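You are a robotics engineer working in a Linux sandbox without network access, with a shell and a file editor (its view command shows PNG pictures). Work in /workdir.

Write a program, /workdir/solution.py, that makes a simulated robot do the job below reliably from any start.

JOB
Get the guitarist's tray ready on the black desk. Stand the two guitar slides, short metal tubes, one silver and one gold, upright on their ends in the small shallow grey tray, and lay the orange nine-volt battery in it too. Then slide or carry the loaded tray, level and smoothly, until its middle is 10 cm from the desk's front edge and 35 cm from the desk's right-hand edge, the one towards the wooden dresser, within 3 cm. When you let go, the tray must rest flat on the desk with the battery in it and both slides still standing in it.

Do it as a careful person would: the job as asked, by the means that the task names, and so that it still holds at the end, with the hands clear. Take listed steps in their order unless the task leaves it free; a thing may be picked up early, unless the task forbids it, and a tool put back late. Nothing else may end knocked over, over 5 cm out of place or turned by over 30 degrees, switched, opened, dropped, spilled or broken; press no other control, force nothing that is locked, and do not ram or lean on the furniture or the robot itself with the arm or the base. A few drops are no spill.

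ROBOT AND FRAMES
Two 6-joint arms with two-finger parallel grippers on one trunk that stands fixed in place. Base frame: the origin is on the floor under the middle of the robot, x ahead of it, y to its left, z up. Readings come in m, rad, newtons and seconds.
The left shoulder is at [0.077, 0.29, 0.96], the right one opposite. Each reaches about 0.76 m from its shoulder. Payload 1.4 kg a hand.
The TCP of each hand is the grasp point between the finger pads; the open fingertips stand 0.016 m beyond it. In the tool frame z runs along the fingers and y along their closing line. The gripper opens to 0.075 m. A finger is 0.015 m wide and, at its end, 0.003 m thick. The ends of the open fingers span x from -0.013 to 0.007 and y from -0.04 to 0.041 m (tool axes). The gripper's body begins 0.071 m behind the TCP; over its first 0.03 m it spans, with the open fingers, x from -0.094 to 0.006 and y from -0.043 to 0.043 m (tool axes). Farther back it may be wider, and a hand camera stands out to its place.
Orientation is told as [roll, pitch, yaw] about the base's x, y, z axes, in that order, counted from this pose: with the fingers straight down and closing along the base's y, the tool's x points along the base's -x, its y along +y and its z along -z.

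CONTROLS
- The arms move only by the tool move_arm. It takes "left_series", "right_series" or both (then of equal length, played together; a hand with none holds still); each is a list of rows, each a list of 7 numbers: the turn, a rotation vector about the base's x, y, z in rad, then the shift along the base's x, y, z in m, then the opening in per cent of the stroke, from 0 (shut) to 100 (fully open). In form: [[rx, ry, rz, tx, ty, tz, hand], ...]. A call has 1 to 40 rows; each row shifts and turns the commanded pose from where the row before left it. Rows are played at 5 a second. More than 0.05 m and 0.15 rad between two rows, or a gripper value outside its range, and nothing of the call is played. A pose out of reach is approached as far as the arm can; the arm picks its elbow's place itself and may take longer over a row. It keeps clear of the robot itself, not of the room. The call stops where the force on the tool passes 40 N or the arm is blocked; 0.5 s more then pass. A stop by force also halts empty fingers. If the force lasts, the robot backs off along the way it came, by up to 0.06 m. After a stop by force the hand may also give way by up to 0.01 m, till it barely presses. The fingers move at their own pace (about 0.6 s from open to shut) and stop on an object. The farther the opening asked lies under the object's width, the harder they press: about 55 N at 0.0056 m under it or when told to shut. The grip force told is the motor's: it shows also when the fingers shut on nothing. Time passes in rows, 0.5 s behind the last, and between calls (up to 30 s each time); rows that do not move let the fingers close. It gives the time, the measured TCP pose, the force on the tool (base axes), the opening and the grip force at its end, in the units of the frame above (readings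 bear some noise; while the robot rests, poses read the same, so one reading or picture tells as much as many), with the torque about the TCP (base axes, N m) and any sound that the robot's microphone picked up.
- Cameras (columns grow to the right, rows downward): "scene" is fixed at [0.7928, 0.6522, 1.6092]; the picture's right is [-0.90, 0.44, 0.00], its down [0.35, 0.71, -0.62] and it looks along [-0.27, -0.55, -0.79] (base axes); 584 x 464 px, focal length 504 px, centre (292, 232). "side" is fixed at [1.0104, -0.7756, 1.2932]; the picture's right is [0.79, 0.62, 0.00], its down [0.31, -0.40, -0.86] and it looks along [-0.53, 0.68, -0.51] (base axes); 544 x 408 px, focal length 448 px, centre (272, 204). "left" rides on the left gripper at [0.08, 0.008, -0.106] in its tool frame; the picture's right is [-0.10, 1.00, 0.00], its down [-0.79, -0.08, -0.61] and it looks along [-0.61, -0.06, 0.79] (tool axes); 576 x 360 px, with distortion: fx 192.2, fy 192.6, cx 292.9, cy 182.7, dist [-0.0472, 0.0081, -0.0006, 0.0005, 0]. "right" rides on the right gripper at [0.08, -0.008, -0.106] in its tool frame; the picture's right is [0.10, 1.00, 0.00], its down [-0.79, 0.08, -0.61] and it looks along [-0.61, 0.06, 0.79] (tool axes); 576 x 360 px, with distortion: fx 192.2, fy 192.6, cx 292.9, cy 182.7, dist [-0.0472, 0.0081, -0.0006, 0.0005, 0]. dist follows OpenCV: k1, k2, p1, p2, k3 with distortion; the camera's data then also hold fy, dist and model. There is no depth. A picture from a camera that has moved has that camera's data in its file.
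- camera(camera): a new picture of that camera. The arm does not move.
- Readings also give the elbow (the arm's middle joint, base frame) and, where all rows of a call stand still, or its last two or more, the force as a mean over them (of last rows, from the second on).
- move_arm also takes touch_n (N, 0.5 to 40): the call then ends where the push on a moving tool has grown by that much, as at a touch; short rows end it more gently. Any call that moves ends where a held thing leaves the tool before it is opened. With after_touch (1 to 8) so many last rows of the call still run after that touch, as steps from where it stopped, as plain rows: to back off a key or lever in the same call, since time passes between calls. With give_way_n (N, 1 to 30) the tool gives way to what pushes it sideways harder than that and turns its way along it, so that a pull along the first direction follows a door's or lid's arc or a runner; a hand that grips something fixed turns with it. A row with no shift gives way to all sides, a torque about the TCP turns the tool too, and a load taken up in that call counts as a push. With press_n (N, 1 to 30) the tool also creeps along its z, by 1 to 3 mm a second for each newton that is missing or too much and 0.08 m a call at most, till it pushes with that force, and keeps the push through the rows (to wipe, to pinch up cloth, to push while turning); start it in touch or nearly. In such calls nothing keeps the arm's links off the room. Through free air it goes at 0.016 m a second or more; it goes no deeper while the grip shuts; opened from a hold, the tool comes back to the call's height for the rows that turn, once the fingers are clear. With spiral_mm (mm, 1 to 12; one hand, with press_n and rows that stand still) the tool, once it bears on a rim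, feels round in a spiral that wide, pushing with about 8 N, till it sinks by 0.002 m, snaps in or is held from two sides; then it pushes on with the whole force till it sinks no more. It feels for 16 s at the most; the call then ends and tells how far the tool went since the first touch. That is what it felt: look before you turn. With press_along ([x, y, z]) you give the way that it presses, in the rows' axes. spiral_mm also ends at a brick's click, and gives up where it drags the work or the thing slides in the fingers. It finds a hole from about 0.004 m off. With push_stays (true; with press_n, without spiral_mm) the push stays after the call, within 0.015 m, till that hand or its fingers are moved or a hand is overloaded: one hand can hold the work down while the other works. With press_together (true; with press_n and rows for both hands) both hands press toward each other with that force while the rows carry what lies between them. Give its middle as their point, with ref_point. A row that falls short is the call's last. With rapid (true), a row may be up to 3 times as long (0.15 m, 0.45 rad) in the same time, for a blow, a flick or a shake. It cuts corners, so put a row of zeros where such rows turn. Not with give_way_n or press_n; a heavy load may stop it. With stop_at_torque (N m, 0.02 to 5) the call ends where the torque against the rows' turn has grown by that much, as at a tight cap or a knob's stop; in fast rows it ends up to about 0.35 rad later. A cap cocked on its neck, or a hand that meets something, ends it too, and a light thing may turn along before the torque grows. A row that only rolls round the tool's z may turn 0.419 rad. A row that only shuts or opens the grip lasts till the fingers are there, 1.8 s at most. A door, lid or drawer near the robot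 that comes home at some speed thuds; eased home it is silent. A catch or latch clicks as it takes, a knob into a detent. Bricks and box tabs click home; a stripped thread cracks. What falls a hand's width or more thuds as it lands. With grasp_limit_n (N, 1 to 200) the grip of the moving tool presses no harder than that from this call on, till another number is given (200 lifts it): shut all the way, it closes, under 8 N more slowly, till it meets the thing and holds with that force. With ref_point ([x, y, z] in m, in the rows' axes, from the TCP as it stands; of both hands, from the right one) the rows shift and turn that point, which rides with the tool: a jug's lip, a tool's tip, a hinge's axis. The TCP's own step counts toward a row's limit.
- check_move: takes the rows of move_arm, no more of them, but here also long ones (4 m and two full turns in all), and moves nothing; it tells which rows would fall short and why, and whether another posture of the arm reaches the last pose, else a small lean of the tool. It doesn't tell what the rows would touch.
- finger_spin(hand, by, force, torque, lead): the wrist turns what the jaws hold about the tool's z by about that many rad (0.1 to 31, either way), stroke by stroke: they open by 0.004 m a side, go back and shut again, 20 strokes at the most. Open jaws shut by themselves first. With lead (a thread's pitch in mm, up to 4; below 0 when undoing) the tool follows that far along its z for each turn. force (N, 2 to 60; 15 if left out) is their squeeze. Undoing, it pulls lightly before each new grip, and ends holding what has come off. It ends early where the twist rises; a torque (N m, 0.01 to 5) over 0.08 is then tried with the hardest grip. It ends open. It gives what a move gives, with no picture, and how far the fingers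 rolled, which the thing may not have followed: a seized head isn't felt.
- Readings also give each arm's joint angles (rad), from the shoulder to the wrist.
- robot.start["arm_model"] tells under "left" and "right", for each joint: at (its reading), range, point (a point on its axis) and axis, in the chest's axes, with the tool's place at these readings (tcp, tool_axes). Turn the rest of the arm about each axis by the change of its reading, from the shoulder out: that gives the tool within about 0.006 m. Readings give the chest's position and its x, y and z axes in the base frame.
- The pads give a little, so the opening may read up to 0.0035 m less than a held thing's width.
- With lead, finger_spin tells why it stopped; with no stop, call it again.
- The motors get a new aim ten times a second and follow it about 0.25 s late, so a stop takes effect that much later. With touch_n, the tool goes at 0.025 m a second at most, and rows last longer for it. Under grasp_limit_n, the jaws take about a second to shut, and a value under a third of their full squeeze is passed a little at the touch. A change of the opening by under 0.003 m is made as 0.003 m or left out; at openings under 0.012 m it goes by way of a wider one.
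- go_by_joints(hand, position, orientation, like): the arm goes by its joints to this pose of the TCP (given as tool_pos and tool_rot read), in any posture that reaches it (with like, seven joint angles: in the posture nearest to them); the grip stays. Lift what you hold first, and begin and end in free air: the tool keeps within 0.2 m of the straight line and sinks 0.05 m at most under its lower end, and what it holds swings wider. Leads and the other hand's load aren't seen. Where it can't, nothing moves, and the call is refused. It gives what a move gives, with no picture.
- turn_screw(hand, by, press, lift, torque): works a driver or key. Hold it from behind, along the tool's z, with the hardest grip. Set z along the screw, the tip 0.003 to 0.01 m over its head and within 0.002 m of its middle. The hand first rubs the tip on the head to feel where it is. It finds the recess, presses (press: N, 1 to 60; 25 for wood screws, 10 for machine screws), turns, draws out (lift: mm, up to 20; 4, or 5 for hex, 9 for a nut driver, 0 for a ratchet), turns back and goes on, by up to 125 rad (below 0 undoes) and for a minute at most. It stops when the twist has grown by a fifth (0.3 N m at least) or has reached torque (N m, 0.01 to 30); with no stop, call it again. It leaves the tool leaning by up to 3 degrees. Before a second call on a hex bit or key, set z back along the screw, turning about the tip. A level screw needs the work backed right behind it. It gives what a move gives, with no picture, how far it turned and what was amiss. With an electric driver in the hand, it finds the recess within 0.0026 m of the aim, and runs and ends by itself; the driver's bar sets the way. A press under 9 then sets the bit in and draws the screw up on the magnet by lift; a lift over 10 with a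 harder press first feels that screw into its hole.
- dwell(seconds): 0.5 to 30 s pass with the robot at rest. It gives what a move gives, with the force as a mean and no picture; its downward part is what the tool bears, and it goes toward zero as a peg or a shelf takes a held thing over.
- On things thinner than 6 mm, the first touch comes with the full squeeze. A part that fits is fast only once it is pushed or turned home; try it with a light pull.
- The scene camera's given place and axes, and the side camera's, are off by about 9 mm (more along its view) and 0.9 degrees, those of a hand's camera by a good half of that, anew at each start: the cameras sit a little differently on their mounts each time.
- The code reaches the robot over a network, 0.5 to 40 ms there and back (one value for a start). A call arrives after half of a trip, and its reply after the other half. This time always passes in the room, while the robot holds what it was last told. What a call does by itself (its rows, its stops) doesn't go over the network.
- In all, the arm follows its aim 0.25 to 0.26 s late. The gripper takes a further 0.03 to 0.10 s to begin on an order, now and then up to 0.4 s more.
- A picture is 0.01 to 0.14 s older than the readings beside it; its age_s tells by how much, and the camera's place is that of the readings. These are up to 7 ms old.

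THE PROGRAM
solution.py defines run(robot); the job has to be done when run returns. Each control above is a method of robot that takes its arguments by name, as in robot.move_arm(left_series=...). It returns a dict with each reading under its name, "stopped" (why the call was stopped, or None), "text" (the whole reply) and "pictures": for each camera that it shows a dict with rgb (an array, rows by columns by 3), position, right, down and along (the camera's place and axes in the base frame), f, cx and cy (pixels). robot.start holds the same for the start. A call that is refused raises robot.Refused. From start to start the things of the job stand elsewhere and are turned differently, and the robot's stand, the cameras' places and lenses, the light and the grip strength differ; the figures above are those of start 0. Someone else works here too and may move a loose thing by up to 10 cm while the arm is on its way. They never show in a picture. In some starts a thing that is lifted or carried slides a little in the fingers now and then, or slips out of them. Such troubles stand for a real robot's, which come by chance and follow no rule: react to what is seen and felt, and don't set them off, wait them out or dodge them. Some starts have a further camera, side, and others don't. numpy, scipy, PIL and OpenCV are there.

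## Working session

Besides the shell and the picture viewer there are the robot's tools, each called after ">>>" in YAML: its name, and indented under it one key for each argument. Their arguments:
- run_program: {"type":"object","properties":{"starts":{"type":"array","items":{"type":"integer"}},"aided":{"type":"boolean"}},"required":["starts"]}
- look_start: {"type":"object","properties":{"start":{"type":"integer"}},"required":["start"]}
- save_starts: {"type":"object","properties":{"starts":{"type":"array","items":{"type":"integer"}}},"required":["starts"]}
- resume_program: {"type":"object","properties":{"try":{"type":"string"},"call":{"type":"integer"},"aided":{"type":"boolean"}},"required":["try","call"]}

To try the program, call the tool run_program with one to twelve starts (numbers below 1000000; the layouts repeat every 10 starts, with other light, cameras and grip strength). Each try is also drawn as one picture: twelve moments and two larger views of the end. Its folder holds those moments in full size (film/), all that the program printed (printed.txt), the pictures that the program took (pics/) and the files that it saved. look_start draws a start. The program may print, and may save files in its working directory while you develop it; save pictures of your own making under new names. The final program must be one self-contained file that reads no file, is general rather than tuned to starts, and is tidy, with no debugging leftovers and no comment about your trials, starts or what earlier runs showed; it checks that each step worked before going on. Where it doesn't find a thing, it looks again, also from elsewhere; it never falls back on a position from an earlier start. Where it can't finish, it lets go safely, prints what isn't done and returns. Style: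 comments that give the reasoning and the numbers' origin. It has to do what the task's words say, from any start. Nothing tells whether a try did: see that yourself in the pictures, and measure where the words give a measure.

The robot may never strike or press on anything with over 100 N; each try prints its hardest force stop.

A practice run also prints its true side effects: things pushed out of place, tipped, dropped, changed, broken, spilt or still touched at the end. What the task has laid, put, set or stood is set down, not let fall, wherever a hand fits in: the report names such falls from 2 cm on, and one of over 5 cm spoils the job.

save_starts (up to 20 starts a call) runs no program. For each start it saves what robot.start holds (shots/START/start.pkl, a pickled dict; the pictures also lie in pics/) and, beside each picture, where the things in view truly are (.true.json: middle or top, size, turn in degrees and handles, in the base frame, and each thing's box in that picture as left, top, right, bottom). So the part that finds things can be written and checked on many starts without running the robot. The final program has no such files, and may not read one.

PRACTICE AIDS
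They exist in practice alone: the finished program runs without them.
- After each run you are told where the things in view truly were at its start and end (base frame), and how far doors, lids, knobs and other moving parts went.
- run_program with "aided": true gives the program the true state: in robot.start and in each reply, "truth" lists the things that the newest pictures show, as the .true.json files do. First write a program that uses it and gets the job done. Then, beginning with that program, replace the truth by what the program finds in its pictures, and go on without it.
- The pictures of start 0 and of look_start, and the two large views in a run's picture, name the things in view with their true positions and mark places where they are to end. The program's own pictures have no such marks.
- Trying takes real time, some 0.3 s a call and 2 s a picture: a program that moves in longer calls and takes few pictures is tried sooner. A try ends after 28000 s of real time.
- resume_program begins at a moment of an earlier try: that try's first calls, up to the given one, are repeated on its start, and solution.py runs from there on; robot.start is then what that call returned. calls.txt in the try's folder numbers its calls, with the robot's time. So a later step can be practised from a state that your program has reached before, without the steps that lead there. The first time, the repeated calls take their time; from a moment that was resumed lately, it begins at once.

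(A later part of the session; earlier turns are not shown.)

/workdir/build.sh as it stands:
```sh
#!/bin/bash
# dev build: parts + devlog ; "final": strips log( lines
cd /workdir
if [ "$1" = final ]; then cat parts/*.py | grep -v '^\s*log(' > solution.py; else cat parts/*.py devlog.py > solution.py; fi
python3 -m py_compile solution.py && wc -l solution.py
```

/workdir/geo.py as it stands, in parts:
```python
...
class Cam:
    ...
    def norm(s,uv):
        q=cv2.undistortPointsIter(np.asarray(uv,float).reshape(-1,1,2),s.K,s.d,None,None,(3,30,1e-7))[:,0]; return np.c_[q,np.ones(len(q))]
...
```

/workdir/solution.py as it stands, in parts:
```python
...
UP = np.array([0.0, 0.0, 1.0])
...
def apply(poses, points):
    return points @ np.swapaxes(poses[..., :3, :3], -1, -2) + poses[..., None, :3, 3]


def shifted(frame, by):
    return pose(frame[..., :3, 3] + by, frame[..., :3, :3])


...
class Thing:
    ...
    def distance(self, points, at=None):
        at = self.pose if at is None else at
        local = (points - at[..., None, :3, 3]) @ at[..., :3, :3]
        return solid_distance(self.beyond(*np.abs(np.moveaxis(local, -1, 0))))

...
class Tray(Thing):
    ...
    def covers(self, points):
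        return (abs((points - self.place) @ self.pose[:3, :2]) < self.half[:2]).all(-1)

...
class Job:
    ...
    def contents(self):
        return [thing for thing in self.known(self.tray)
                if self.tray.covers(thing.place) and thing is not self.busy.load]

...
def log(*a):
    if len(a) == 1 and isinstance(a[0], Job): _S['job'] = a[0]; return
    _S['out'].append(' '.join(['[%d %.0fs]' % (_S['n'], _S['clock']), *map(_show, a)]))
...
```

>>> run_program:
  starts: [160,161,162,163,164,165,166,167,168,169]
  aided: true

```text
start 160: the program ran to its end; ended at 249 s after 169 calls; force stops 0; side effects: none; picture: runs/018_start160/film.png
truly, at the start (base frame, m): guitar slide middle [0.576, 0.049, 0.785], turned -177.0 degrees; cell tray middle [0.563, -0.114, 0.767], turned -90.0 degrees; guitar slide middle [0.558, 0.172, 0.785], turned -59.0 degrees; nine volt battery middle [0.559, 0.114, 0.768], turned 97.0 degrees; desk top top [0.545, -0.015, 0.76], turned -90.0 degrees; acoustic guitar low e tuning peg middle [0.31, -0.494, 1.045], turned to 0.0 degrees (shut -720.0, open 720.0); acoustic guitar a string tuning peg middle [0.319, -0.498, 1.084], turned to 0.0 degrees (shut -720.0, open 720.0); acoustic guitar d string tuning peg middle [0.329, -0.503, 1.124], turned to 0.0 degrees (shut -720.0, open 720.0)
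truly, at the end (base frame, m): guitar slide middle [0.571, -0.263, 0.789], turned -176.0 degrees; cell tray middle [0.554, -0.226, 0.767], turned -89.0 degrees; guitar slide middle [0.541, -0.251, 0.789], turned -87.0 degrees; nine volt battery middle [0.555, -0.206, 0.772], turned 139.0 degrees; desk top top [0.545, -0.015, 0.76], turned -90.0 degrees; acoustic guitar low e tuning peg middle [0.31, -0.494, 1.045], turned to 0.0 degrees (shut -720.0, open 720.0); acoustic guitar a string tuning peg middle [0.319, -0.498, 1.084], turned to 0.0 degrees (shut -720.0, open 720.0); acoustic guitar d string tuning peg middle [0.329, -0.503, 1.124], turned to 0.0 degrees (shut -720.0, open 720.0); acoustic guitar high e tuning peg middle [0.266, -0.599, 1.044], turned to -0.0 degrees (shut -720.0, open 720.0); acoustic guitar b string tuning peg middle [0.275, -0.603, 1.084], turned to -0.0 degrees (shut -720.0, open 720.0); acoustic guitar g string tuning peg middle [0.285, -0.608, 1.123], turned to -0.0 degrees (shut -720.0, open 720.0); fader controller play button middle [0.711, -0.189, 0.798], slid to -0.0 (shut 0.0, open 0.002); fader controller record button middle [0.722, -0.221, 0.799], slid to -0.0 (shut 0.0, open 0.002)
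truly, parts that move: acoustic guitar low e tuning peg turns from -720 (shut) to 720 (open) degrees: 0 at the start, 0 to 0 on the way, 0 at the end; acoustic guitar a string tuning peg turns from -720 (shut) to 720 (open) degrees: 0 at the start, 0 to 0 on the way, 0 at the end; acoustic guitar d string tuning peg turns from -720 (shut) to 720 (open) degrees: 0 at the start, 0 to 0 on the way, 0 at the end; acoustic guitar high e tuning peg turns from -720 (shut) to 720 (open) degrees: -0 at the start, -0 to -0 on the way, -0 at the end; acoustic guitar b string tuning peg turns from -720 (shut) to 720 (open) degrees: -0 at the start, -0 to -0 on the way, -0 at the end; acoustic guitar g string tuning peg turns from -720 (shut) to 720 (open) degrees: -0 at the start, -0 to -0 on the way, -0 at the end; fader controller play button slides from 0 (shut) to 2 (open) mm: -0 at the start, -0 to -0 on the way, -0 at the end; fader controller record button slides from 0 (shut) to 2 (open) mm: -0 at the start, -0 to -0 on the way, -0 at the end
Done: the loaded tray stands 0.9 cm from its place.
cpu 30.4

start 161: the program ran to its end; ended at 238 s after 157 calls; force stops 0; side effects: none; picture: runs/018_start161/film.png
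truly, at the start (base frame, m): guitar slide middle [0.507, 0.071, 0.785], turned 51.0 degrees; cell tray middle [0.518, -0.138, 0.767], turned -90.0 degrees; guitar slide middle [0.503, 0.128, 0.785], turned -109.0 degrees; nine volt battery middle [0.5, 0.299, 0.768], turned -145.0 degrees; desk top top [0.495, -0.065, 0.76], turned -90.0 degrees; click fader middle [0.655, -0.14, 0.802], slid to -0.0 (shut 0.0, open 0.1); fader controller rewind button middle [0.668, -0.206, 0.799], slid to -0.0 (shut 0.0, open 0.002); fader controller play button middle [0.661, -0.239, 0.798], slid to -0.0 (shut 0.0, open 0.002); desk pull-out board middle [0.64, -0.05, 0.717], slid to 0.0 (shut 0.0, open 0.26); bass fader middle [0.698, -0.065, 0.807], slid to 0.045 (shut 0.0, open 0.1); keys fader middle [0.702, -0.041, 0.807], slid to 0.05 (shut 0.0, open 0.1); fader controller record button middle [0.672, -0.271, 0.799], slid to -0.0 (shut 0.0, open 0.002); echo fader middle [0.714, -0.114, 0.808], slid to 0.06 (shut 0.0, open 0.1); fader controller new button middle [0.69, 0.037, 0.802], slid to -0.0 (shut 0.0, open 0.002); drums fader middle [0.723, -0.089, 0.809], slid to 0.07 (shut 0.0, open 0.1); guitar fader middle [0.716, -0.016, 0.809], slid to 0.065 (shut 0.0, open 0.1)
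truly, at the end (base frame, m): guitar slide middle [0.521, -0.323, 0.789], turned 56.0 degrees; cell tray middle [0.508, -0.284, 0.767], turned -90.0 degrees; guitar slide middle [0.492, -0.308, 0.789], turned -146.0 degrees; nine volt battery middle [0.513, -0.269, 0.772], turned 138.0 degrees; desk top top [0.495, -0.065, 0.76], turned -90.0 degrees; acoustic guitar low e tuning peg middle [0.26, -0.544, 1.045], turned to 0.0 degrees (shut -720.0, open 720.0); acoustic guitar a string tuning peg middle [0.269, -0.548, 1.084], turned to 0.0 degrees (shut -720.0, open 720.0); acoustic guitar d string tuning peg middle [0.279, -0.553, 1.124], turned to 0.0 degrees (shut -720.0, open 720.0); acoustic guitar high e tuning peg middle [0.216, -0.649, 1.044], turned to -0.0 degrees (shut -720.0, open 720.0); acoustic guitar b string tuning peg middle [0.225, -0.653, 1.084], turned to -0.0 degrees (shut -720.0, open 720.0); acoustic guitar g string tuning peg middle [0.235, -0.658, 1.123], turned to -0.0 degrees (shut -720.0, open 720.0); fader controller play button middle [0.661, -0.239, 0.798], slid to -0.0 (shut 0.0, open 0.002); fader controller record button middle [0.672, -0.271, 0.799], slid to -0.0 (shut 0.0, open 0.002); fader controller rewind button middle [0.668, -0.206, 0.799], slid to -0.0 (shut 0.0, open 0.002); click fader middle [0.655, -0.14, 0.802], slid to -0.0 (shut 0.0, open 0.1); fader controller marker button middle [0.708, -0.262, 0.803], slid to -0.0 (shut 0.0, open 0.002)
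truly, parts that move: click fader slides from 0 (shut) to 100 (open) mm: -0 at the start, -0 to -0 on the way, -0 at the end; fader controller rewind button slides from 0 (shut) to 2 (open) mm: -0 at the start, -0 to -0 on the way, -0 at the end; fader controller play button slides from 0 (shut) to 2 (open) mm: -0 at the start, -0 to -0 on the way, -0 at the end; desk pull-out board slides from 0 (shut) to 260 (open) mm: 0 at the start, 0 to 0 on the way, 0 at the end; bass fader slides from 0 (shut) to 100 (open) mm: 45 at the start, 45 to 45 on the way, 45 at the end; keys fader slides from 0 (shut) to 100 (open) mm: 50 at the start, 50 to 50 on the way, 50 at the end; fader controller record button slides from 0 (shut) to 2 (open) mm: -0 at the start, -0 to -0 on the way, -0 at the end; echo fader slides from 0 (shut) to 100 (open) mm: 60 at the start, 60 to 60 on the way, 60 at the end
Done: the loaded tray stands 0.3 cm from its place.
cpu 30.5

start 162: the program ran to its end; ended at 237 s after 152 calls; force stops 0; side effects: none; picture: runs/018_start162/film.png
truly, at the start (base frame, m): guitar slide middle [0.507, 0.05, 0.785], turned 29.0 degrees; cell tray middle [0.513, -0.18, 0.767], turned -90.0 degrees; guitar slide middle [0.498, 0.122, 0.785], turned 100.0 degrees; nine volt battery middle [0.473, 0.306, 0.768], turned 99.0 degrees; desk top top [0.495, -0.065, 0.76], turned -90.0 degrees; click fader middle [0.655, -0.141, 0.802], slid to -0.0 (shut 0.0, open 0.1); acoustic guitar low e tuning peg middle [0.26, -0.544, 1.045], turned to 0.0 degrees (shut -720.0, open 720.0); fader controller rewind button middle [0.668, -0.206, 0.799], slid to -0.0 (shut 0.0, open 0.002); fader controller play button middle [0.661, -0.239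, 0.798], slid to -0.0 (shut 0.0, open 0.002); acoustic guitar a string tuning peg middle [0.269, -0.549, 1.084], turned to 0.0 degrees (shut -720.0, open 720.0); fader controller record button middle [0.672, -0.271, 0.799], slid to -0.0 (shut 0.0, open 0.002); desk pull-out board middle [0.64, -0.05, 0.717], slid to 0.0 (shut 0.0, open 0.26); acoustic guitar d string tuning peg middle [0.279, -0.553, 1.124], turned to 0.0 degrees (shut -720.0, open 720.0); bass fader middle [0.698, -0.066, 0.807], slid to 0.045 (shut 0.0, open 0.1); fader controller new button middle [0.69, 0.037, 0.802], slid to -0.0 (shut 0.0, open 0.002); echo fader middle [0.714, -0.114, 0.808], slid to 0.06 (shut 0.0, open 0.1)
truly, at the end (base frame, m): guitar slide middle [0.52, -0.328, 0.789], turned 40.0 degrees; cell tray middle [0.508, -0.289, 0.767], turned -90.0 degrees; guitar slide middle [0.496, -0.308, 0.789], turned 27.0 degrees; nine volt battery middle [0.511, -0.269, 0.772], turned 149.0 degrees; desk top top [0.495, -0.065, 0.76], turned -90.0 degrees; acoustic guitar low e tuning peg middle [0.26, -0.544, 1.045], turned to 0.0 degrees (shut -720.0, open 720.0); acoustic guitar a string tuning peg middle [0.269, -0.549, 1.084], turned to 0.0 degrees (shut -720.0, open 720.0); acoustic guitar d string tuning peg middle [0.279, -0.553, 1.124], turned to 0.0 degrees (shut -720.0, open 720.0); acoustic guitar high e tuning peg middle [0.216, -0.649, 1.044], turned to -0.0 degrees (shut -720.0, open 720.0); acoustic guitar b string tuning peg middle [0.225, -0.653, 1.084], turned to -0.0 degrees (shut -720.0, open 720.0); acoustic guitar g string tuning peg middle [0.235, -0.658, 1.123], turned to -0.0 degrees (shut -720.0, open 720.0); fader controller play button middle [0.661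, -0.239, 0.798], slid to -0.0 (shut 0.0, open 0.002); fader controller record button middle [0.672, -0.271, 0.799], slid to -0.0 (shut 0.0, open 0.002); fader controller rewind button middle [0.668, -0.206, 0.799], slid to -0.0 (shut 0.0, open 0.002); click fader middle [0.655, -0.141, 0.802], slid to -0.0 (shut 0.0, open 0.1); fader controller marker button middle [0.708, -0.262, 0.803], slid to -0.0 (shut 0.0, open 0.002)
truly, parts that move: click fader slides from 0 (shut) to 100 (open) mm: -0 at the start, -0 to -0 on the way, -0 at the end; acoustic guitar low e tuning peg turns from -720 (shut) to 720 (open) degrees: 0 at the start, 0 to 0 on the way, 0 at the end; fader controller rewind button slides from 0 (shut) to 2 (open) mm: -0 at the start, -0 to -0 on the way, -0 at the end; fader controller play button slides from 0 (shut) to 2 (open) mm: -0 at the start, -0 to -0 on the way, -0 at the end; acoustic guitar a string tuning peg turns from -720 (shut) to 720 (open) degrees: 0 at the start, 0 to 0 on the way, 0 at the end; fader controller record button slides from 0 (shut) to 2 (open) mm: -0 at the start, -0 to -0 on the way, -0 at the end; desk pull-out board slides from 0 (shut) to 260 (open) mm: 0 at the start, 0 to 0 on the way, 0 at the end; acoustic guitar d string tuning peg turns from -720 (shut) to 720 (open) degrees: 0 at the start, 0 to 0 on the way, 0 at the end
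Done: the loaded tray stands 0.2 cm from its place.
cpu 30.2

start 163: the program ran to its end; ended at 219 s after 139 calls; force stops 0; side effects: none; picture: runs/018_start163/film.png
truly, at the start (base frame, m): guitar slide middle [0.555, 0.094, 0.785], turned -159.0 degrees; cell tray middle [0.555, -0.005, 0.767], turned -90.0 degrees; guitar slide middle [0.56, 0.214, 0.785], turned -104.0 degrees; nine volt battery middle [0.541, 0.277, 0.768], turned -146.0 degrees; desk top top [0.545, -0.015, 0.76], turned -90.0 degrees; acoustic guitar low e tuning peg middle [0.31, -0.494, 1.045], turned to 0.0 degrees (shut -720.0, open 720.0); acoustic guitar a string tuning peg middle [0.319, -0.499, 1.084], turned to 0.0 degrees (shut -720.0, open 720.0); acoustic guitar d string tuning peg middle [0.329, -0.503, 1.124], turned to 0.0 degrees (shut -720.0, open 720.0); click fader middle [0.705, -0.091, 0.802], slid to -0.0 (shut 0.0, open 0.1); fader controller play button middle [0.711, -0.189, 0.798], slid to -0.0 (shut 0.0, open 0.002); fader controller rewind button middle [0.718, -0.156, 0.799], slid to -0.0 (shut 0.0, open 0.002)
truly, at the end (base frame, m): guitar slide middle [0.562, -0.268, 0.789], turned -171.0 degrees; cell tray middle [0.548, -0.233, 0.767], turned -89.0 degrees; guitar slide middle [0.532, -0.251, 0.789], turned -127.0 degrees; nine volt battery middle [0.549, -0.205, 0.772], turned 176.0 degrees; desk top top [0.545, -0.015, 0.76], turned -90.0 degrees; acoustic guitar low e tuning peg middle [0.31, -0.494, 1.045], turned to 0.0 degrees (shut -720.0, open 720.0); acoustic guitar a string tuning peg middle [0.319, -0.499, 1.084], turned to 0.0 degrees (shut -720.0, open 720.0); acoustic guitar d string tuning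 peg middle [0.329, -0.503, 1.124], turned to 0.0 degrees (shut -720.0, open 720.0); acoustic guitar high e tuning peg middle [0.266, -0.599, 1.044], turned to -0.0 degrees (shut -720.0, open 720.0); acoustic guitar b string tuning peg middle [0.275, -0.603, 1.084], turned to -0.0 degrees (shut -720.0, open 720.0); acoustic guitar g string tuning peg middle [0.285, -0.608, 1.123], turned to -0.0 degrees (shut -720.0, open 720.0); fader controller play button middle [0.711, -0.189, 0.798], slid to -0.0 (shut 0.0, open 0.002); fader controller record button middle [0.722, -0.221, 0.799], slid to -0.0 (shut 0.0, open 0.002)
truly, parts that move: acoustic guitar low e tuning peg turns from -720 (shut) to 720 (open) degrees: 0 at the start, 0 to 0 on the way, 0 at the end; acoustic guitar a string tuning peg turns from -720 (shut) to 720 (open) degrees: 0 at the start, 0 to 0 on the way, 0 at the end; acoustic guitar d string tuning peg turns from -720 (shut) to 720 (open) degrees: 0 at the start, 0 to 0 on the way, 0 at the end; click fader slides from 0 (shut) to 100 (open) mm: -0 at the start, -0 to -0 on the way, -0 at the end; fader controller play button slides from 0 (shut) to 2 (open) mm: -0 at the start, -0 to -0 on the way, -0 at the end; fader controller rewind button slides from 0 (shut) to 2 (open) mm: -0 at the start, -0 to -0 on the way, -0 at the end; acoustic guitar high e tuning peg turns from -720 (shut) to 720 (open) degrees: -0 at the start, -0 to -0 on the way, -0 at the end; acoustic guitar b string tuning peg turns from -720 (shut) to 720 (open) degrees: -0 at the start, -0 to -0 on the way, -0 at the end
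Done: the loaded tray stands 0.9 cm from its place.
cpu 30.9

start 164: the program ran to its end; ended at 214 s after 144 calls; force stops 0; side effects: none; picture: runs/018_start164/film.png
truly, at the start (base frame, m): guitar slide middle [0.505, 0.093, 0.785], turned -93.0 degrees; cell tray middle [0.508, -0.004, 0.767], turned -90.0 degrees; guitar slide middle [0.503, 0.16, 0.785], turned -131.0 degrees; nine volt battery middle [0.487, 0.214, 0.768], turned -6.0 degrees; desk top top [0.495, -0.015, 0.76], turned -90.0 degrees; click fader middle [0.655, -0.091, 0.802], slid to -0.0 (shut 0.0, open 0.1); fader controller rewind button middle [0.668, -0.156, 0.799], slid to -0.0 (shut 0.0, open 0.002); fader controller play button middle [0.661, -0.189, 0.798], slid to -0.0 (shut 0.0, open 0.002); acoustic guitar low e tuning peg middle [0.26, -0.494, 1.045], turned to 0.0 degrees (shut -720.0, open 720.0); fader controller record button middle [0.672, -0.221, 0.799], slid to -0.0 (shut 0.0, open 0.002); acoustic guitar a string tuning peg middle [0.269, -0.499, 1.084], turned to 0.0 degrees (shut -720.0, open 720.0); desk pull-out board middle [0.64, 0.0, 0.717], slid to 0.0 (shut 0.0, open 0.26); bass fader middle [0.698, -0.016, 0.807], slid to 0.045 (shut 0.0, open 0.1); fader controller stop button middle [0.707, -0.175, 0.803], slid to -0.0 (shut 0.0, open 0.002); echo fader middle [0.714, -0.064, 0.808], slid to 0.06 (shut 0.0, open 0.1); acoustic guitar d string tuning peg middle [0.279, -0.503, 1.124], turned to 0.0 degrees (shut -720.0, open 720.0)
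truly, at the end (base frame, m): guitar slide middle [0.523, -0.272, 0.789], turned -116.0 degrees; cell tray middle [0.508, -0.233, 0.767], turned -89.0 degrees; guitar slide middle [0.495, -0.258, 0.789], turned -141.0 degrees; nine volt battery middle [0.508, -0.213, 0.772], turned -29.0 degrees; desk top top [0.495, -0.015, 0.76], turned -90.0 degrees; acoustic guitar low e tuning peg middle [0.26, -0.494, 1.045], turned to 0.0 degrees (shut -720.0, open 720.0); acoustic guitar a string tuning peg middle [0.269, -0.499, 1.084], turned to 0.0 degrees (shut -720.0, open 720.0); acoustic guitar d string tuning peg middle [0.279, -0.503, 1.124], turned to 0.0 degrees (shut -720.0, open 720.0); acoustic guitar high e tuning peg middle [0.216, -0.599, 1.044], turned to -0.0 degrees (shut -720.0, open 720.0); acoustic guitar b string tuning peg middle [0.225, -0.603, 1.084], turned to -0.0 degrees (shut -720.0, open 720.0); acoustic guitar g string tuning peg middle [0.235, -0.608, 1.123], turned to -0.0 degrees (shut -720.0, open 720.0); fader controller record button middle [0.672, -0.221, 0.799], slid to -0.0 (shut 0.0, open 0.002); fader controller play button middle [0.661, -0.189, 0.798], slid to -0.0 (shut 0.0, open 0.002); fader controller rewind button middle [0.668, -0.156, 0.799], slid to -0.0 (shut 0.0, open 0.002); computer mouse middle [0.695, -0.432, 0.777], turned -82.0 degrees; fader controller marker button middle [0.708, -0.212, 0.803], slid to -0.0 (shut 0.0, open 0.002)
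truly, parts that move: click fader slides from 0 (shut) to 100 (open) mm: -0 at the start, -0 to -0 on the way, -0 at the end; fader controller rewind button slides from 0 (shut) to 2 (open) mm: -0 at the start, -0 to -0 on the way, -0 at the end; fader controller play button slides from 0 (shut) to 2 (open) mm: -0 at the start, -0 to -0 on the way, -0 at the end; acoustic guitar low e tuning peg turns from -720 (shut) to 720 (open) degrees: 0 at the start, 0 to 0 on the way, 0 at the end; fader controller record button slides from 0 (shut) to 2 (open) mm: -0 at the start, -0 to -0 on the way, -0 at the end; acoustic guitar a string tuning peg turns from -720 (shut) to 720 (open) degrees: 0 at the start, 0 to 0 on the way, 0 at the end; desk pull-out board slides from 0 (shut) to 260 (open) mm: 0 at the start, 0 to 0 on the way, 0 at the end; bass fader slides from 0 (shut) to 100 (open) mm: 45 at the start, 45 to 45 on the way, 45 at the end
Done: the loaded tray stands 0.2 cm from its place.
cpu 31.7

start 165: the program ran to its end; ended at 227 s after 150 calls; force stops 0; side effects: none; picture: runs/018_start165/film.png
truly, at the start (base frame, m): guitar slide middle [0.511, -0.009, 0.785], turned 51.0 degrees; cell tray middle [0.495, -0.135, 0.767], turned -90.0 degrees; guitar slide middle [0.512, 0.099, 0.785], turned 37.0 degrees; nine volt battery middle [0.501, 0.213, 0.768], turned -19.0 degrees; desk top top [0.495, -0.115, 0.76], turned -90.0 degrees; click fader middle [0.655, -0.191, 0.802], slid to -0.0 (shut 0.0, open 0.1); desk pull-out board middle [0.64, -0.1, 0.717], slid to 0.0 (shut 0.0, open 0.26); bass fader middle [0.698, -0.116, 0.807], slid to 0.045 (shut 0.0, open 0.1); fader controller rewind button middle [0.668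, -0.256, 0.799], slid to -0.0 (shut 0.0, open 0.002); keys fader middle [0.702, -0.091, 0.807], slid to 0.05 (shut 0.0, open 0.1); fader controller new button middle [0.69, -0.013, 0.802], slid to -0.0 (shut 0.0, open 0.002); fader controller play button middle [0.661, -0.289, 0.798], slid to -0.0 (shut 0.0, open 0.002); echo fader middle [0.714, -0.164, 0.808], slid to 0.06 (shut 0.0, open 0.1); guitar fader middle [0.716, -0.066, 0.809], slid to 0.065 (shut 0.0, open 0.1); drums fader middle [0.723, -0.139, 0.809], slid to 0.07 (shut 0.0, open 0.1); vocal fader middle [0.72, -0.041, 0.809], slid to 0.07 (shut 0.0, open 0.1)
truly, at the end (base frame, m): guitar slide middle [0.518, -0.366, 0.789], turned 68.0 degrees; cell tray middle [0.505, -0.329, 0.767], turned -90.0 degrees; guitar slide middle [0.491, -0.352, 0.789], turned 20.0 degrees; nine volt battery middle [0.506, -0.311, 0.772], turned -36.0 degrees; desk top top [0.495, -0.115, 0.76], turned -90.0 degrees; acoustic guitar low e tuning peg middle [0.26, -0.594, 1.045], turned to 0.0 degrees (shut -720.0, open 720.0); acoustic guitar a string tuning peg middle [0.269, -0.599, 1.084], turned to 0.0 degrees (shut -720.0, open 720.0); acoustic guitar d string tuning peg middle [0.279, -0.603, 1.124], turned to 0.0 degrees (shut -720.0, open 720.0); fader controller play button middle [0.661, -0.289, 0.798], slid to -0.0 (shut 0.0, open 0.002); fader controller record button middle [0.672, -0.321, 0.799], slid to -0.0 (shut 0.0, open 0.002); fader controller rewind button middle [0.668, -0.256, 0.799], slid to -0.0 (shut 0.0, open 0.002); click fader middle [0.655, -0.191, 0.802], slid to -0.0 (shut 0.0, open 0.1); fader controller marker button middle [0.708, -0.312, 0.803], slid to -0.0 (shut 0.0, open 0.002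); fader controller stop button middle [0.707, -0.275, 0.803], slid to -0.0 (shut 0.0, open 0.002); master fader middle [0.728, -0.213, 0.809], slid to 0.072 (shut 0.0, open 0.1); laptop space bar middle [0.74, 0.286, 0.799], slid to -0.0 (shut 0.0, open 0.002)
truly, parts that move: click fader slides from 0 (shut) to 100 (open) mm: -0 at the start, -0 to -0 on the way, -0 at the end; desk pull-out board slides from 0 (shut) to 260 (open) mm: 0 at the start, 0 to 0 on the way, 0 at the end; bass fader slides from 0 (shut) to 100 (open) mm: 45 at the start, 45 to 45 on the way, 45 at the end; fader controller rewind button slides from 0 (shut) to 2 (open) mm: -0 at the start, -0 to -0 on the way, -0 at the end; keys fader slides from 0 (shut) to 100 (open) mm: 50 at the start, 50 to 50 on the way, 50 at the end; fader controller new button slides from 0 (shut) to 2 (open) mm: -0 at the start, -0 to -0 on the way, -0 at the end; fader controller play button slides from 0 (shut) to 2 (open) mm: -0 at the start, -0 to -0 on the way, -0 at the end; echo fader slides from 0 (shut) to 100 (open) mm: 60 at the start, 60 to 60 on the way, 60 at the end
Done: the loaded tray stands 0.3 cm from its place.
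cpu 31.3

start 166: the program ran to its end; ended at 239 s after 160 calls; force stops 0; side effects: none; picture: runs/018_start166/film.png
truly, at the start (base frame, m): guitar slide middle [0.521, 0.082, 0.785], turned -55.0 degrees; cell tray middle [0.511, -0.131, 0.767], turned -90.0 degrees; guitar slide middle [0.506, 0.157, 0.785], turned 15.0 degrees; nine volt battery middle [0.443, 0.262, 0.768], turned -54.0 degrees; desk top top [0.495, -0.015, 0.76], turned -90.0 degrees; click fader middle [0.655, -0.091, 0.802], slid to -0.0 (shut 0.0, open 0.1); fader controller play button middle [0.661, -0.189, 0.798], slid to -0.0 (shut 0.0, open 0.002); fader controller rewind button middle [0.668, -0.156, 0.799], slid to -0.0 (shut 0.0, open 0.002); fader controller record button middle [0.672, -0.221, 0.799], slid to -0.0 (shut 0.0, open 0.002); desk pull-out board middle [0.64, 0.0, 0.717], slid to 0.0 (shut 0.0, open 0.26); bass fader middle [0.698, -0.016, 0.807], slid to 0.045 (shut 0.0, open 0.1); fader controller stop button middle [0.707, -0.175, 0.803], slid to -0.0 (shut 0.0, open 0.002); echo fader middle [0.714, -0.064, 0.808], slid to 0.06 (shut 0.0, open 0.1); keys fader middle [0.702, 0.009, 0.807], slid to 0.05 (shut 0.0, open 0.1); fader controller marker button middle [0.708, -0.212, 0.803], slid to -0.0 (shut 0.0, open 0.002); master fader middle [0.728, -0.113, 0.809], slid to 0.072 (shut 0.0, open 0.1)
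truly, at the end (base frame, m): guitar slide middle [0.523, -0.264, 0.789], turned -56.0 degrees; cell tray middle [0.506, -0.229, 0.767], turned -90.0 degrees; guitar slide middle [0.488, -0.25, 0.789], turned -9.0 degrees; nine volt battery middle [0.507, -0.21, 0.772], turned -43.0 degrees; desk top top [0.495, -0.015, 0.76], turned -90.0 degrees; fader controller record button middle [0.672, -0.221, 0.799], slid to -0.0 (shut 0.0, open 0.002); fader controller play button middle [0.661, -0.189, 0.798], slid to -0.0 (shut 0.0, open 0.002); fader controller rewind button middle [0.668, -0.156, 0.799], slid to -0.0 (shut 0.0, open 0.002); computer mouse middle [0.695, -0.432, 0.777], turned -82.0 degrees; fader controller marker button middle [0.708, -0.212, 0.803], slid to -0.0 (shut 0.0, open 0.002); click fader middle [0.655, -0.091, 0.802], slid to -0.0 (shut 0.0, open 0.1); fader controller stop button middle [0.707, -0.175, 0.803], slid to -0.0 (shut 0.0, open 0.002); laptop space bar middle [0.74, 0.386, 0.799], slid to -0.0 (shut 0.0, open 0.002)
truly, parts that move: click fader slides from 0 (shut) to 100 (open) mm: -0 at the start, -0 to -0 on the way, -0 at the end; fader controller play button slides from 0 (shut) to 2 (open) mm: -0 at the start, -0 to -0 on the way, -0 at the end; fader controller rewind button slides from 0 (shut) to 2 (open) mm: -0 at the start, -0 to -0 on the way, -0 at the end; fader controller record button slides from 0 (shut) to 2 (open) mm: -0 at the start, -0 to -0 on the way, -0 at the end; desk pull-out board slides from 0 (shut) to 260 (open) mm: 0 at the start, 0 to 0 on the way, 0 at the end; bass fader slides from 0 (shut) to 100 (open) mm: 45 at the start, 45 to 45 on the way, 45 at the end; fader controller stop button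 slides from 0 (shut) to 2 (open) mm: -0 at the start, -0 to -0 on the way, -0 at the end; echo fader slides from 0 (shut) to 100 (open) mm: 60 at the start, 60 to 60 on the way, 60 at the end
Done: the loaded tray stands 0.3 cm from its place.
cpu 30.9

start 167: the program ran to its end; ended at 224 s after 139 calls; force stops 0; side effects: none; picture: runs/018_start167/film.png
truly, at the start (base frame, m): guitar slide middle [0.502, -0.003, 0.785], turned 123.0 degrees; cell tray middle [0.5, -0.184, 0.767], turned -90.0 degrees; guitar slide middle [0.495, 0.075, 0.785], turned -71.0 degrees; nine volt battery middle [0.436, 0.31, 0.768], turned 112.0 degrees; desk top top [0.495, -0.065, 0.76], turned -90.0 degrees; acoustic guitar low e tuning peg middle [0.26, -0.544, 1.045], turned to 0.0 degrees (shut -720.0, open 720.0); acoustic guitar a string tuning peg middle [0.269, -0.549, 1.084], turned to 0.0 degrees (shut -720.0, open 720.0); fader controller new button middle [0.69, 0.037, 0.802], slid to -0.0 (shut 0.0, open 0.002); acoustic guitar d string tuning peg middle [0.279, -0.553, 1.124], turned to 0.0 degrees (shut -720.0, open 720.0); click fader middle [0.655, -0.141, 0.802], slid to -0.0 (shut 0.0, open 0.1); fader controller rewind button middle [0.668, -0.206, 0.799], slid to -0.0 (shut 0.0, open 0.002); fader controller play button middle [0.661, -0.239, 0.798], slid to -0.0 (shut 0.0, open 0.002); desk pull-out board middle [0.64, -0.05, 0.717], slid to 0.0 (shut 0.0, open 0.26); fader controller loop button middle [0.719, 0.038, 0.805], slid to -0.0 (shut 0.0, open 0.002); keys fader middle [0.702, -0.041, 0.807], slid to 0.05 (shut 0.0, open 0.1); vocal fader middle [0.72, 0.009, 0.809], slid to 0.07 (shut 0.0, open 0.1)
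truly, at the end (base frame, m): guitar slide middle [0.517, -0.315, 0.789], turned 140.0 degrees; cell tray middle [0.506, -0.277, 0.767], turned -91.0 degrees; guitar slide middle [0.494, -0.3, 0.789], turned -142.0 degrees; nine volt battery middle [0.509, -0.261, 0.772], turned 139.0 degrees; desk top top [0.495, -0.065, 0.76], turned -90.0 degrees; acoustic guitar low e tuning peg middle [0.26, -0.544, 1.045], turned to 0.0 degrees (shut -720.0, open 720.0); acoustic guitar a string tuning peg middle [0.269, -0.549, 1.084], turned to 0.0 degrees (shut -720.0, open 720.0); acoustic guitar d string tuning peg middle [0.279, -0.553, 1.124], turned to 0.0 degrees (shut -720.0, open 720.0); acoustic guitar high e tuning peg middle [0.216, -0.649, 1.044], turned to -0.0 degrees (shut -720.0, open 720.0); acoustic guitar b string tuning peg middle [0.225, -0.653, 1.084], turned to -0.0 degrees (shut -720.0, open 720.0); acoustic guitar g string tuning peg middle [0.235, -0.658, 1.123], turned to -0.0 degrees (shut -720.0, open 720.0); fader controller play button middle [0.661, -0.239, 0.798], slid to -0.0 (shut 0.0, open 0.002); fader controller record button middle [0.672, -0.271, 0.799], slid to -0.0 (shut 0.0, open 0.002); fader controller rewind button middle [0.668, -0.206, 0.799], slid to -0.0 (shut 0.0, open 0.002); click fader middle [0.655, -0.141, 0.802], slid to -0.0 (shut 0.0, open 0.1); fader controller marker button middle [0.708, -0.262, 0.803], slid to -0.0 (shut 0.0, open 0.002)
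truly, parts that move: acoustic guitar low e tuning peg turns from -720 (shut) to 720 (open) degrees: 0 at the start, 0 to 0 on the way, 0 at the end; acoustic guitar a string tuning peg turns from -720 (shut) to 720 (open) degrees: 0 at the start, 0 to 0 on the way, 0 at the end; fader controller new button slides from 0 (shut) to 2 (open) mm: -0 at the start, -0 to -0 on the way, -0 at the end; acoustic guitar d string tuning peg turns from -720 (shut) to 720 (open) degrees: 0 at the start, 0 to 0 on the way, 0 at the end; click fader slides from 0 (shut) to 100 (open) mm: -0 at the start, -0 to -0 on the way, -0 at the end; fader controller rewind button slides from 0 (shut) to 2 (open) mm: -0 at the start, -0 to -0 on the way, -0 at the end; fader controller play button slides from 0 (shut) to 2 (open) mm: -0 at the start, -0 to -0 on the way, -0 at the end; desk pull-out board slides from 0 (shut) to 260 (open) mm: 0 at the start, 0 to 0 on the way, 0 at the end
Done: the loaded tray stands 0.5 cm from its place.
cpu 30.2

start 168: the program ran to its end; ended at 241 s after 161 calls; force stops 0; side effects: none; picture: runs/018_start168/film.png
truly, at the start (base frame, m): guitar slide middle [0.514, -0.003, 0.785], turned 102.0 degrees; cell tray middle [0.525, -0.183, 0.767], turned -90.0 degrees; guitar slide middle [0.508, 0.09, 0.785], turned 30.0 degrees; nine volt battery middle [0.444, 0.239, 0.768], turned -24.0 degrees; desk top top [0.495, -0.115, 0.76], turned -90.0 degrees; click fader middle [0.655, -0.191, 0.802], slid to -0.0 (shut 0.0, open 0.1); fader controller rewind button middle [0.668, -0.256, 0.799], slid to -0.0 (shut 0.0, open 0.002); desk pull-out board middle [0.64, -0.1, 0.717], slid to 0.0 (shut 0.0, open 0.26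); bass fader middle [0.698, -0.116, 0.807], slid to 0.045 (shut 0.0, open 0.1); fader controller play button middle [0.661, -0.289, 0.798], slid to -0.0 (shut 0.0, open 0.002); keys fader middle [0.702, -0.091, 0.807], slid to 0.05 (shut 0.0, open 0.1); fader controller new button middle [0.69, -0.013, 0.802], slid to -0.0 (shut 0.0, open 0.002); echo fader middle [0.714, -0.164, 0.808], slid to 0.06 (shut 0.0, open 0.1); guitar fader middle [0.716, -0.066, 0.809], slid to 0.065 (shut 0.0, open 0.1); drums fader middle [0.723, -0.139, 0.809], slid to 0.07 (shut 0.0, open 0.1); fader controller record button middle [0.672, -0.321, 0.799], slid to -0.0 (shut 0.0, open 0.002)
truly, at the end (base frame, m): guitar slide middle [0.521, -0.372, 0.789], turned 121.0 degrees; cell tray middle [0.508, -0.335, 0.767], turned -90.0 degrees; guitar slide middle [0.496, -0.355, 0.789], turned -42.0 degrees; nine volt battery middle [0.512, -0.317, 0.772], turned -31.0 degrees; desk top top [0.495, -0.115, 0.76], turned -90.0 degrees; acoustic guitar low e tuning peg middle [0.26, -0.594, 1.045], turned to 0.0 degrees (shut -720.0, open 720.0); acoustic guitar a string tuning peg middle [0.269, -0.599, 1.084], turned to 0.0 degrees (shut -720.0, open 720.0); acoustic guitar d string tuning peg middle [0.279, -0.603, 1.124], turned to 0.0 degrees (shut -720.0, open 720.0); fader controller play button middle [0.661, -0.289, 0.798], slid to -0.0 (shut 0.0, open 0.002); fader controller record button middle [0.672, -0.321, 0.799], slid to -0.0 (shut 0.0, open 0.002); fader controller rewind button middle [0.668, -0.256, 0.799], slid to -0.0 (shut 0.0, open 0.002); click fader middle [0.655, -0.191, 0.802], slid to -0.0 (shut 0.0, open 0.1); acoustic guitar high e tuning peg middle [0.216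, -0.699, 1.044], turned to -0.0 degrees (shut -720.0, open 720.0); acoustic guitar b string tuning peg middle [0.225, -0.703, 1.084], turned to -0.0 degrees (shut -720.0, open 720.0); fader controller marker button middle [0.708, -0.312, 0.803], slid to -0.0 (shut 0.0, open 0.002); fader controller stop button middle [0.707, -0.275, 0.803], slid to -0.0 (shut 0.0, open 0.002)
truly, parts that move: click fader slides from 0 (shut) to 100 (open) mm: -0 at the start, -0 to -0 on the way, -0 at the end; fader controller rewind button slides from 0 (shut) to 2 (open) mm: -0 at the start, -0 to -0 on the way, -0 at the end; desk pull-out board slides from 0 (shut) to 260 (open) mm: 0 at the start, 0 to 0 on the way, 0 at the end; bass fader slides from 0 (shut) to 100 (open) mm: 45 at the start, 45 to 45 on the way, 45 at the end; fader controller play button slides from 0 (shut) to 2 (open) mm: -0 at the start, -0 to -0 on the way, -0 at the end; keys fader slides from 0 (shut) to 100 (open) mm: 50 at the start, 50 to 50 on the way, 50 at the end; fader controller new button slides from 0 (shut) to 2 (open) mm: -0 at the start, -0 to -0 on the way, -0 at the end; echo fader slides from 0 (shut) to 100 (open) mm: 60 at the start, 60 to 60 on the way, 60 at the end
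Done: the loaded tray stands 0.7 cm from its place.
cpu 29.7

start 169: the program ran to its end; ended at 274 s after 182 calls; force stops 0; side effects: none; picture: runs/018_start169/film.png
truly, at the start (base frame, m): guitar slide middle [0.5, 0.053, 0.785], turned 64.0 degrees; cell tray middle [0.516, -0.131, 0.767], turned -90.0 degrees; guitar slide middle [0.505, 0.144, 0.785], turned 75.0 degrees; nine volt battery middle [0.47, 0.252, 0.768], turned 49.0 degrees; desk top top [0.495, -0.015, 0.76], turned -90.0 degrees; click fader middle [0.655, -0.091, 0.802], slid to -0.0 (shut 0.0, open 0.1); fader controller rewind button middle [0.668, -0.156, 0.799], slid to -0.0 (shut 0.0, open 0.002); fader controller play button middle [0.661, -0.189, 0.798], slid to -0.0 (shut 0.0, open 0.002); fader controller record button middle [0.672, -0.221, 0.799], slid to -0.0 (shut 0.0, open 0.002); acoustic guitar low e tuning peg middle [0.26, -0.494, 1.045], turned to 0.0 degrees (shut -720.0, open 720.0); desk pull-out board middle [0.64, 0.0, 0.717], slid to 0.0 (shut 0.0, open 0.26); bass fader middle [0.698, -0.016, 0.807], slid to 0.045 (shut 0.0, open 0.1); acoustic guitar a string tuning peg middle [0.269, -0.499, 1.084], turned to 0.0 degrees (shut -720.0, open 720.0); echo fader middle [0.714, -0.064, 0.808], slid to 0.06 (shut 0.0, open 0.1); fader controller stop button middle [0.707, -0.175, 0.803], slid to -0.0 (shut 0.0, open 0.002); keys fader middle [0.702, 0.009, 0.807], slid to 0.05 (shut 0.0, open 0.1)
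truly, at the end (base frame, m): guitar slide middle [0.518, -0.27, 0.789], turned 67.0 degrees; cell tray middle [0.507, -0.232, 0.767], turned -91.0 degrees; guitar slide middle [0.493, -0.254, 0.789], turned 69.0 degrees; nine volt battery middle [0.511, -0.211, 0.772], turned -38.0 degrees; desk top top [0.495, -0.015, 0.76], turned -90.0 degrees; acoustic guitar low e tuning peg middle [0.26, -0.494, 1.045], turned to 0.0 degrees (shut -720.0, open 720.0); acoustic guitar a string tuning peg middle [0.269, -0.499, 1.084], turned to 0.0 degrees (shut -720.0, open 720.0); acoustic guitar d string tuning peg middle [0.279, -0.503, 1.124], turned to 0.0 degrees (shut -720.0, open 720.0); acoustic guitar high e tuning peg middle [0.216, -0.599, 1.044], turned to -0.0 degrees (shut -720.0, open 720.0); acoustic guitar b string tuning peg middle [0.225, -0.603, 1.084], turned to -0.0 degrees (shut -720.0, open 720.0); acoustic guitar g string tuning peg middle [0.235, -0.608, 1.123], turned to -0.0 degrees (shut -720.0, open 720.0); fader controller record button middle [0.672, -0.221, 0.799], slid to -0.0 (shut 0.0, open 0.002); fader controller play button middle [0.661, -0.189, 0.798], slid to -0.0 (shut 0.0, open 0.002); fader controller rewind button middle [0.668, -0.156, 0.799], slid to -0.0 (shut 0.0, open 0.002); computer mouse middle [0.695, -0.432, 0.777], turned -82.0 degrees; fader controller marker button middle [0.708, -0.212, 0.803], slid to -0.0 (shut 0.0, open 0.002)
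truly, parts that move: click fader slides from 0 (shut) to 100 (open) mm: -0 at the start, -0 to -0 on the way, -0 at the end; fader controller rewind button slides from 0 (shut) to 2 (open) mm: -0 at the start, -0 to -0 on the way, -0 at the end; fader controller play button slides from 0 (shut) to 2 (open) mm: -0 at the start, -0 to -0 on the way, -0 at the end; fader controller record button slides from 0 (shut) to 2 (open) mm: -0 at the start, -0 to -0 on the way, -0 at the end; acoustic guitar low e tuning peg turns from -720 (shut) to 720 (open) degrees: 0 at the start, 0 to 0 on the way, 0 at the end; desk pull-out board slides from 0 (shut) to 260 (open) mm: 0 at the start, 0 to 0 on the way, 0 at the end; bass fader slides from 0 (shut) to 100 (open) mm: 45 at the start, 45 to 45 on the way, 45 at the end; acoustic guitar a string tuning peg turns from -720 (shut) to 720 (open) degrees: 0 at the start, 0 to 0 on the way, 0 at the end
the slide has slid in the fingers
Done: the loaded tray stands 0.3 cm from its place.
cpu 32.6
```

```bash
cd /workdir; cp -r parts parts_v5; python3 ev.py 018 | cut -c1-300
```

```text
018_start160 169 
018_start161 157 125 held battery dz -7 tilt 2 z 0.78 w 25.4
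018_start162 152 
018_start163 139 
018_start164 144 
018_start165 150 
018_start166 160 
018_start167 139 
018_start168 161 126 held battery dz -8 tilt 0 z 0.791 w 25.4
018_start169 182 77 held r slide dz -23 tilt 1 z 0.787 w 23.9; 78 held r slide dz -8 tilt 0 z 0.785 w 23.2; 112 held r slide dz -7 tilt 0 z 0.802 w 23.8; [79 127s] > the slide has slid in the fingers
```

View /workdir/runs/018_start169/film.png

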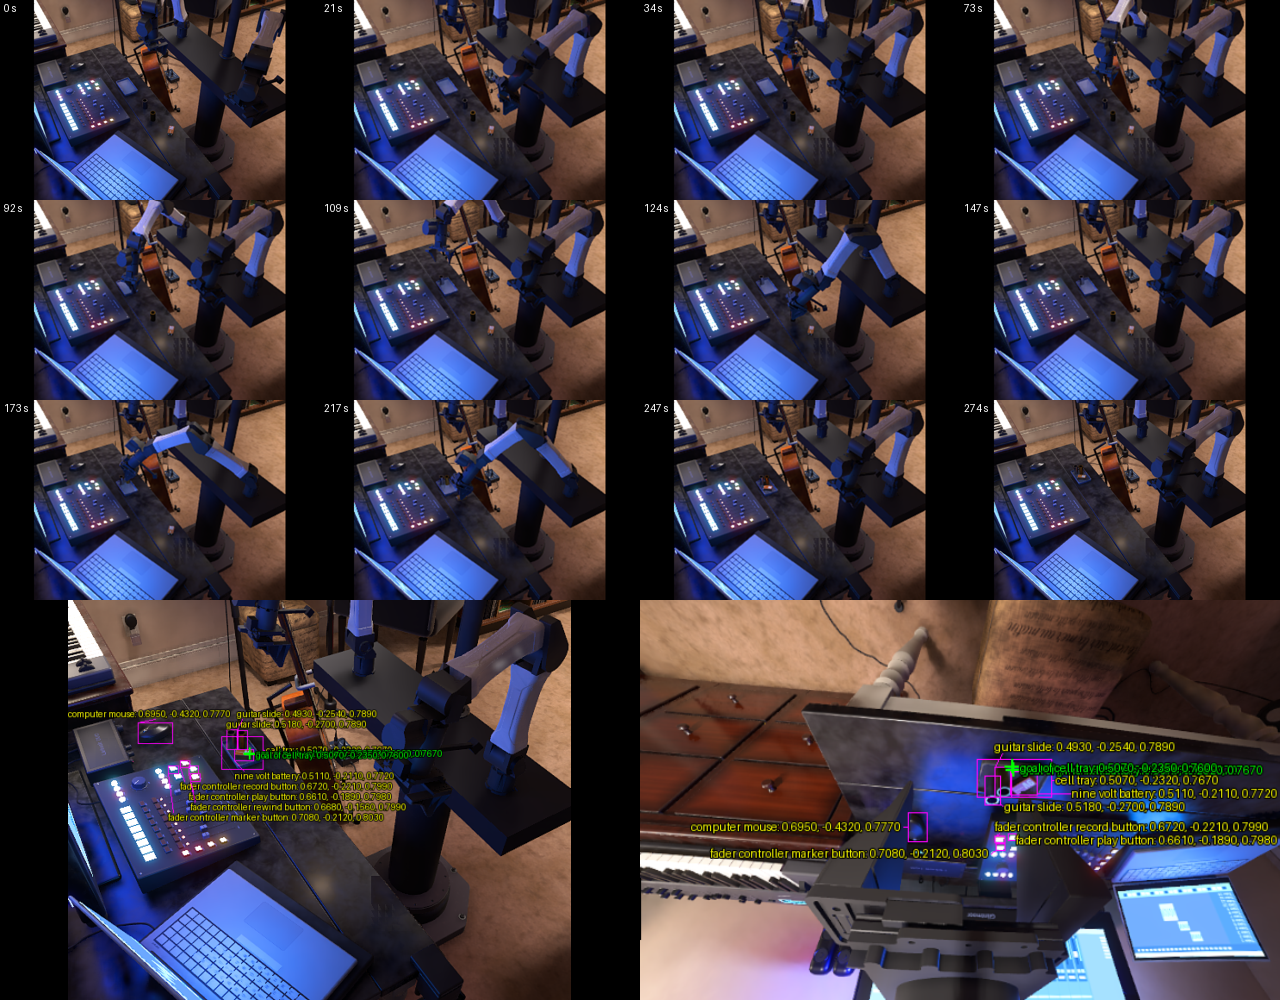

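```bash
cd /workdir; cat fault.py; cat fbuild.sh; grep -h "moved\|no longer" runs/01[0-3]*/dev.txt runs/018*/dev.txt | sed 's/^\[[^]]*\]//' | sort | uniq -c; python3 ev.py 010 011 012 013 | grep -o "[0-9]* moved [a-z ]* \[[^]]*\]" | awk '{print}' | head -30
```

```text
# ---- development only: loosen the grip once where the load crosses the tray's rim ----
_glide = Arm.glide
_F = {'done': False}
def _glide2(self, goal, speed):
    job = _S.get('job')
    if not _F['done'] and self.load is not None and self.load.name == _KIND and self.load is not job.tray \
            and sum(s.placed for s in job.slides) >= (_AFTER if _AFTER < 2 else int(abs(self.robot.start["right_tool_pos"][0]) * 1e4) % 2):
        off = _OFFS[int(abs(self.robot.start['left_tool_pos'][0]) * 1e4) % len(_OFFS)]
        path = line(self.tool, goal, 0.005)
        loc = apply(np.linalg.inv(job.tray.level()), (path @ np.linalg.inv(self.hold))[:, :3, 3])
        out = (abs(loc[:, :2]) - job.tray.half[:2]).max(1)
        hit = np.nonzero(out < off)[0]
        if len(hit):
            _F['done'] = True
            _glide(self, path[hit[0]], speed)
            log('PRINT FAULT at', round(1e3 * out[hit[0]]))
            self.opening = self.width + 0.005
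            self.play([self.aim])
            if _KIND == 'battery': _glide(self, path[min(hit[0] + 8, len(path) - 1)], speed)
            self.opening = 0
            self.play([self.aim])
    _glide(self, goal, speed)
Arm.glide = _glide2
#!/bin/bash
# ./fbuild.sh battery "[0.008,-0.008]" 0
cd /workdir; ./build.sh; echo "_KIND, _OFFS, _AFTER = '$1', $2, $3" >> solution.py; cat fault.py >> solution.py
      5  PRINT row 1 steps farther than a row can; nothing moved
      2  PRINT the battery has moved
      3  PRINT the slide has moved
      1  PRINT the tray is no longer where it was
103 moved battery [ 39. -72.   0.]
111 moved battery [-24. -85.   0.]
87 moved r slide [  2. -10.   0.]
89 moved r slide [ 2. -5.  0.]
91 moved r slide [ 1. -4.  0.]
91 moved ll tray [ 3. -3.  0.]
97 moved r slide [ 5. -4.  0.]
97 moved ll tray [ 4. -4.  0.]
104 moved r slide [ 3. -3.  0.]
104 moved ll tray [ 3. -3.  0.]
206 moved r slide [ 3. -3.  0.]
213 moved r slide [ 0. -4.  0.]
216 moved ll tray [ 2. -4.  0.]
218 moved r slide [ 1. -4.  0.]
233 moved r slide [12. -8.  3.]
234 moved r slide [-35.  23. -16.]
234 moved ll tray [-14.   1.   0.]
234 moved r slide [-14.   0.   0.]
```

```bash
cd /workdir; cat > fault2.py <<'E'

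# ---- development only: shift the believed place of a thing once, as if it had been moved ----
_F = {'n': 0}
def _jolt(job, thing):
    rng = np.random.default_rng(int(abs(job.arms[0].robot.start['left_tool_pos'][0]) * 1e5))
    group = [thing] + (job.contents() if thing is job.tray else [])
    for _ in range(2000):
        d = np.r_[rng.uniform(-.06, .03), rng.uniform(-.1, .1), 0]
        if not .05 < np.linalg.norm(d) < .1: continue
        if not .04 < (thing.place + d - job.desk[:3, 3])[0] < .15: continue
        foot = apply(shifted(thing.pose, d), thing.foot + .005 * UP)
        rest = [o for o in job.things if o not in group and o is not job.busy.load]
        if all(o.distance(foot).min() > .015 for o in rest) and (thing is job.tray or not job.tray.covers(thing.place + d)) \
                and (thing is not job.tray or all(abs((o.place - thing.place - d)[1]) > .08 for o in rest)): break
    for t in group: t.pose = shifted(t.pose, d)
    log('PRINT JOLT', thing.name, (1e3 * d).round())
def _mode(job): return _MODES[int(abs(job.arms[0].robot.start['right_tool_pos'][0]) * 1e4) % len(_MODES)]
def _wrap(name, which):
    inner = getattr(Job, name)
    def outer(self, *a):
        m, k = _mode(self)
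        if m == name:
            _F['n'] += 1
            if _F['n'] == k: _jolt(self, which(self, *a))
        return inner(self, *a)
    setattr(Job, name, outer)
_wrap('transfer', lambda j, t: t); _wrap('put_in_tray', lambda j, a: j.tray); _wrap('move_tray', lambda j, *a: j.tray)
E
./build.sh; echo "_MODES=[('transfer',1),('transfer',2),('put_in_tray',1),('put_in_tray',2),('put_in_tray',3),('move_tray',1)]" >> solution.py; cat fault2.py >> solution.py; python3 -m py_compile solution.py
```

```text
1381 solution.py
```

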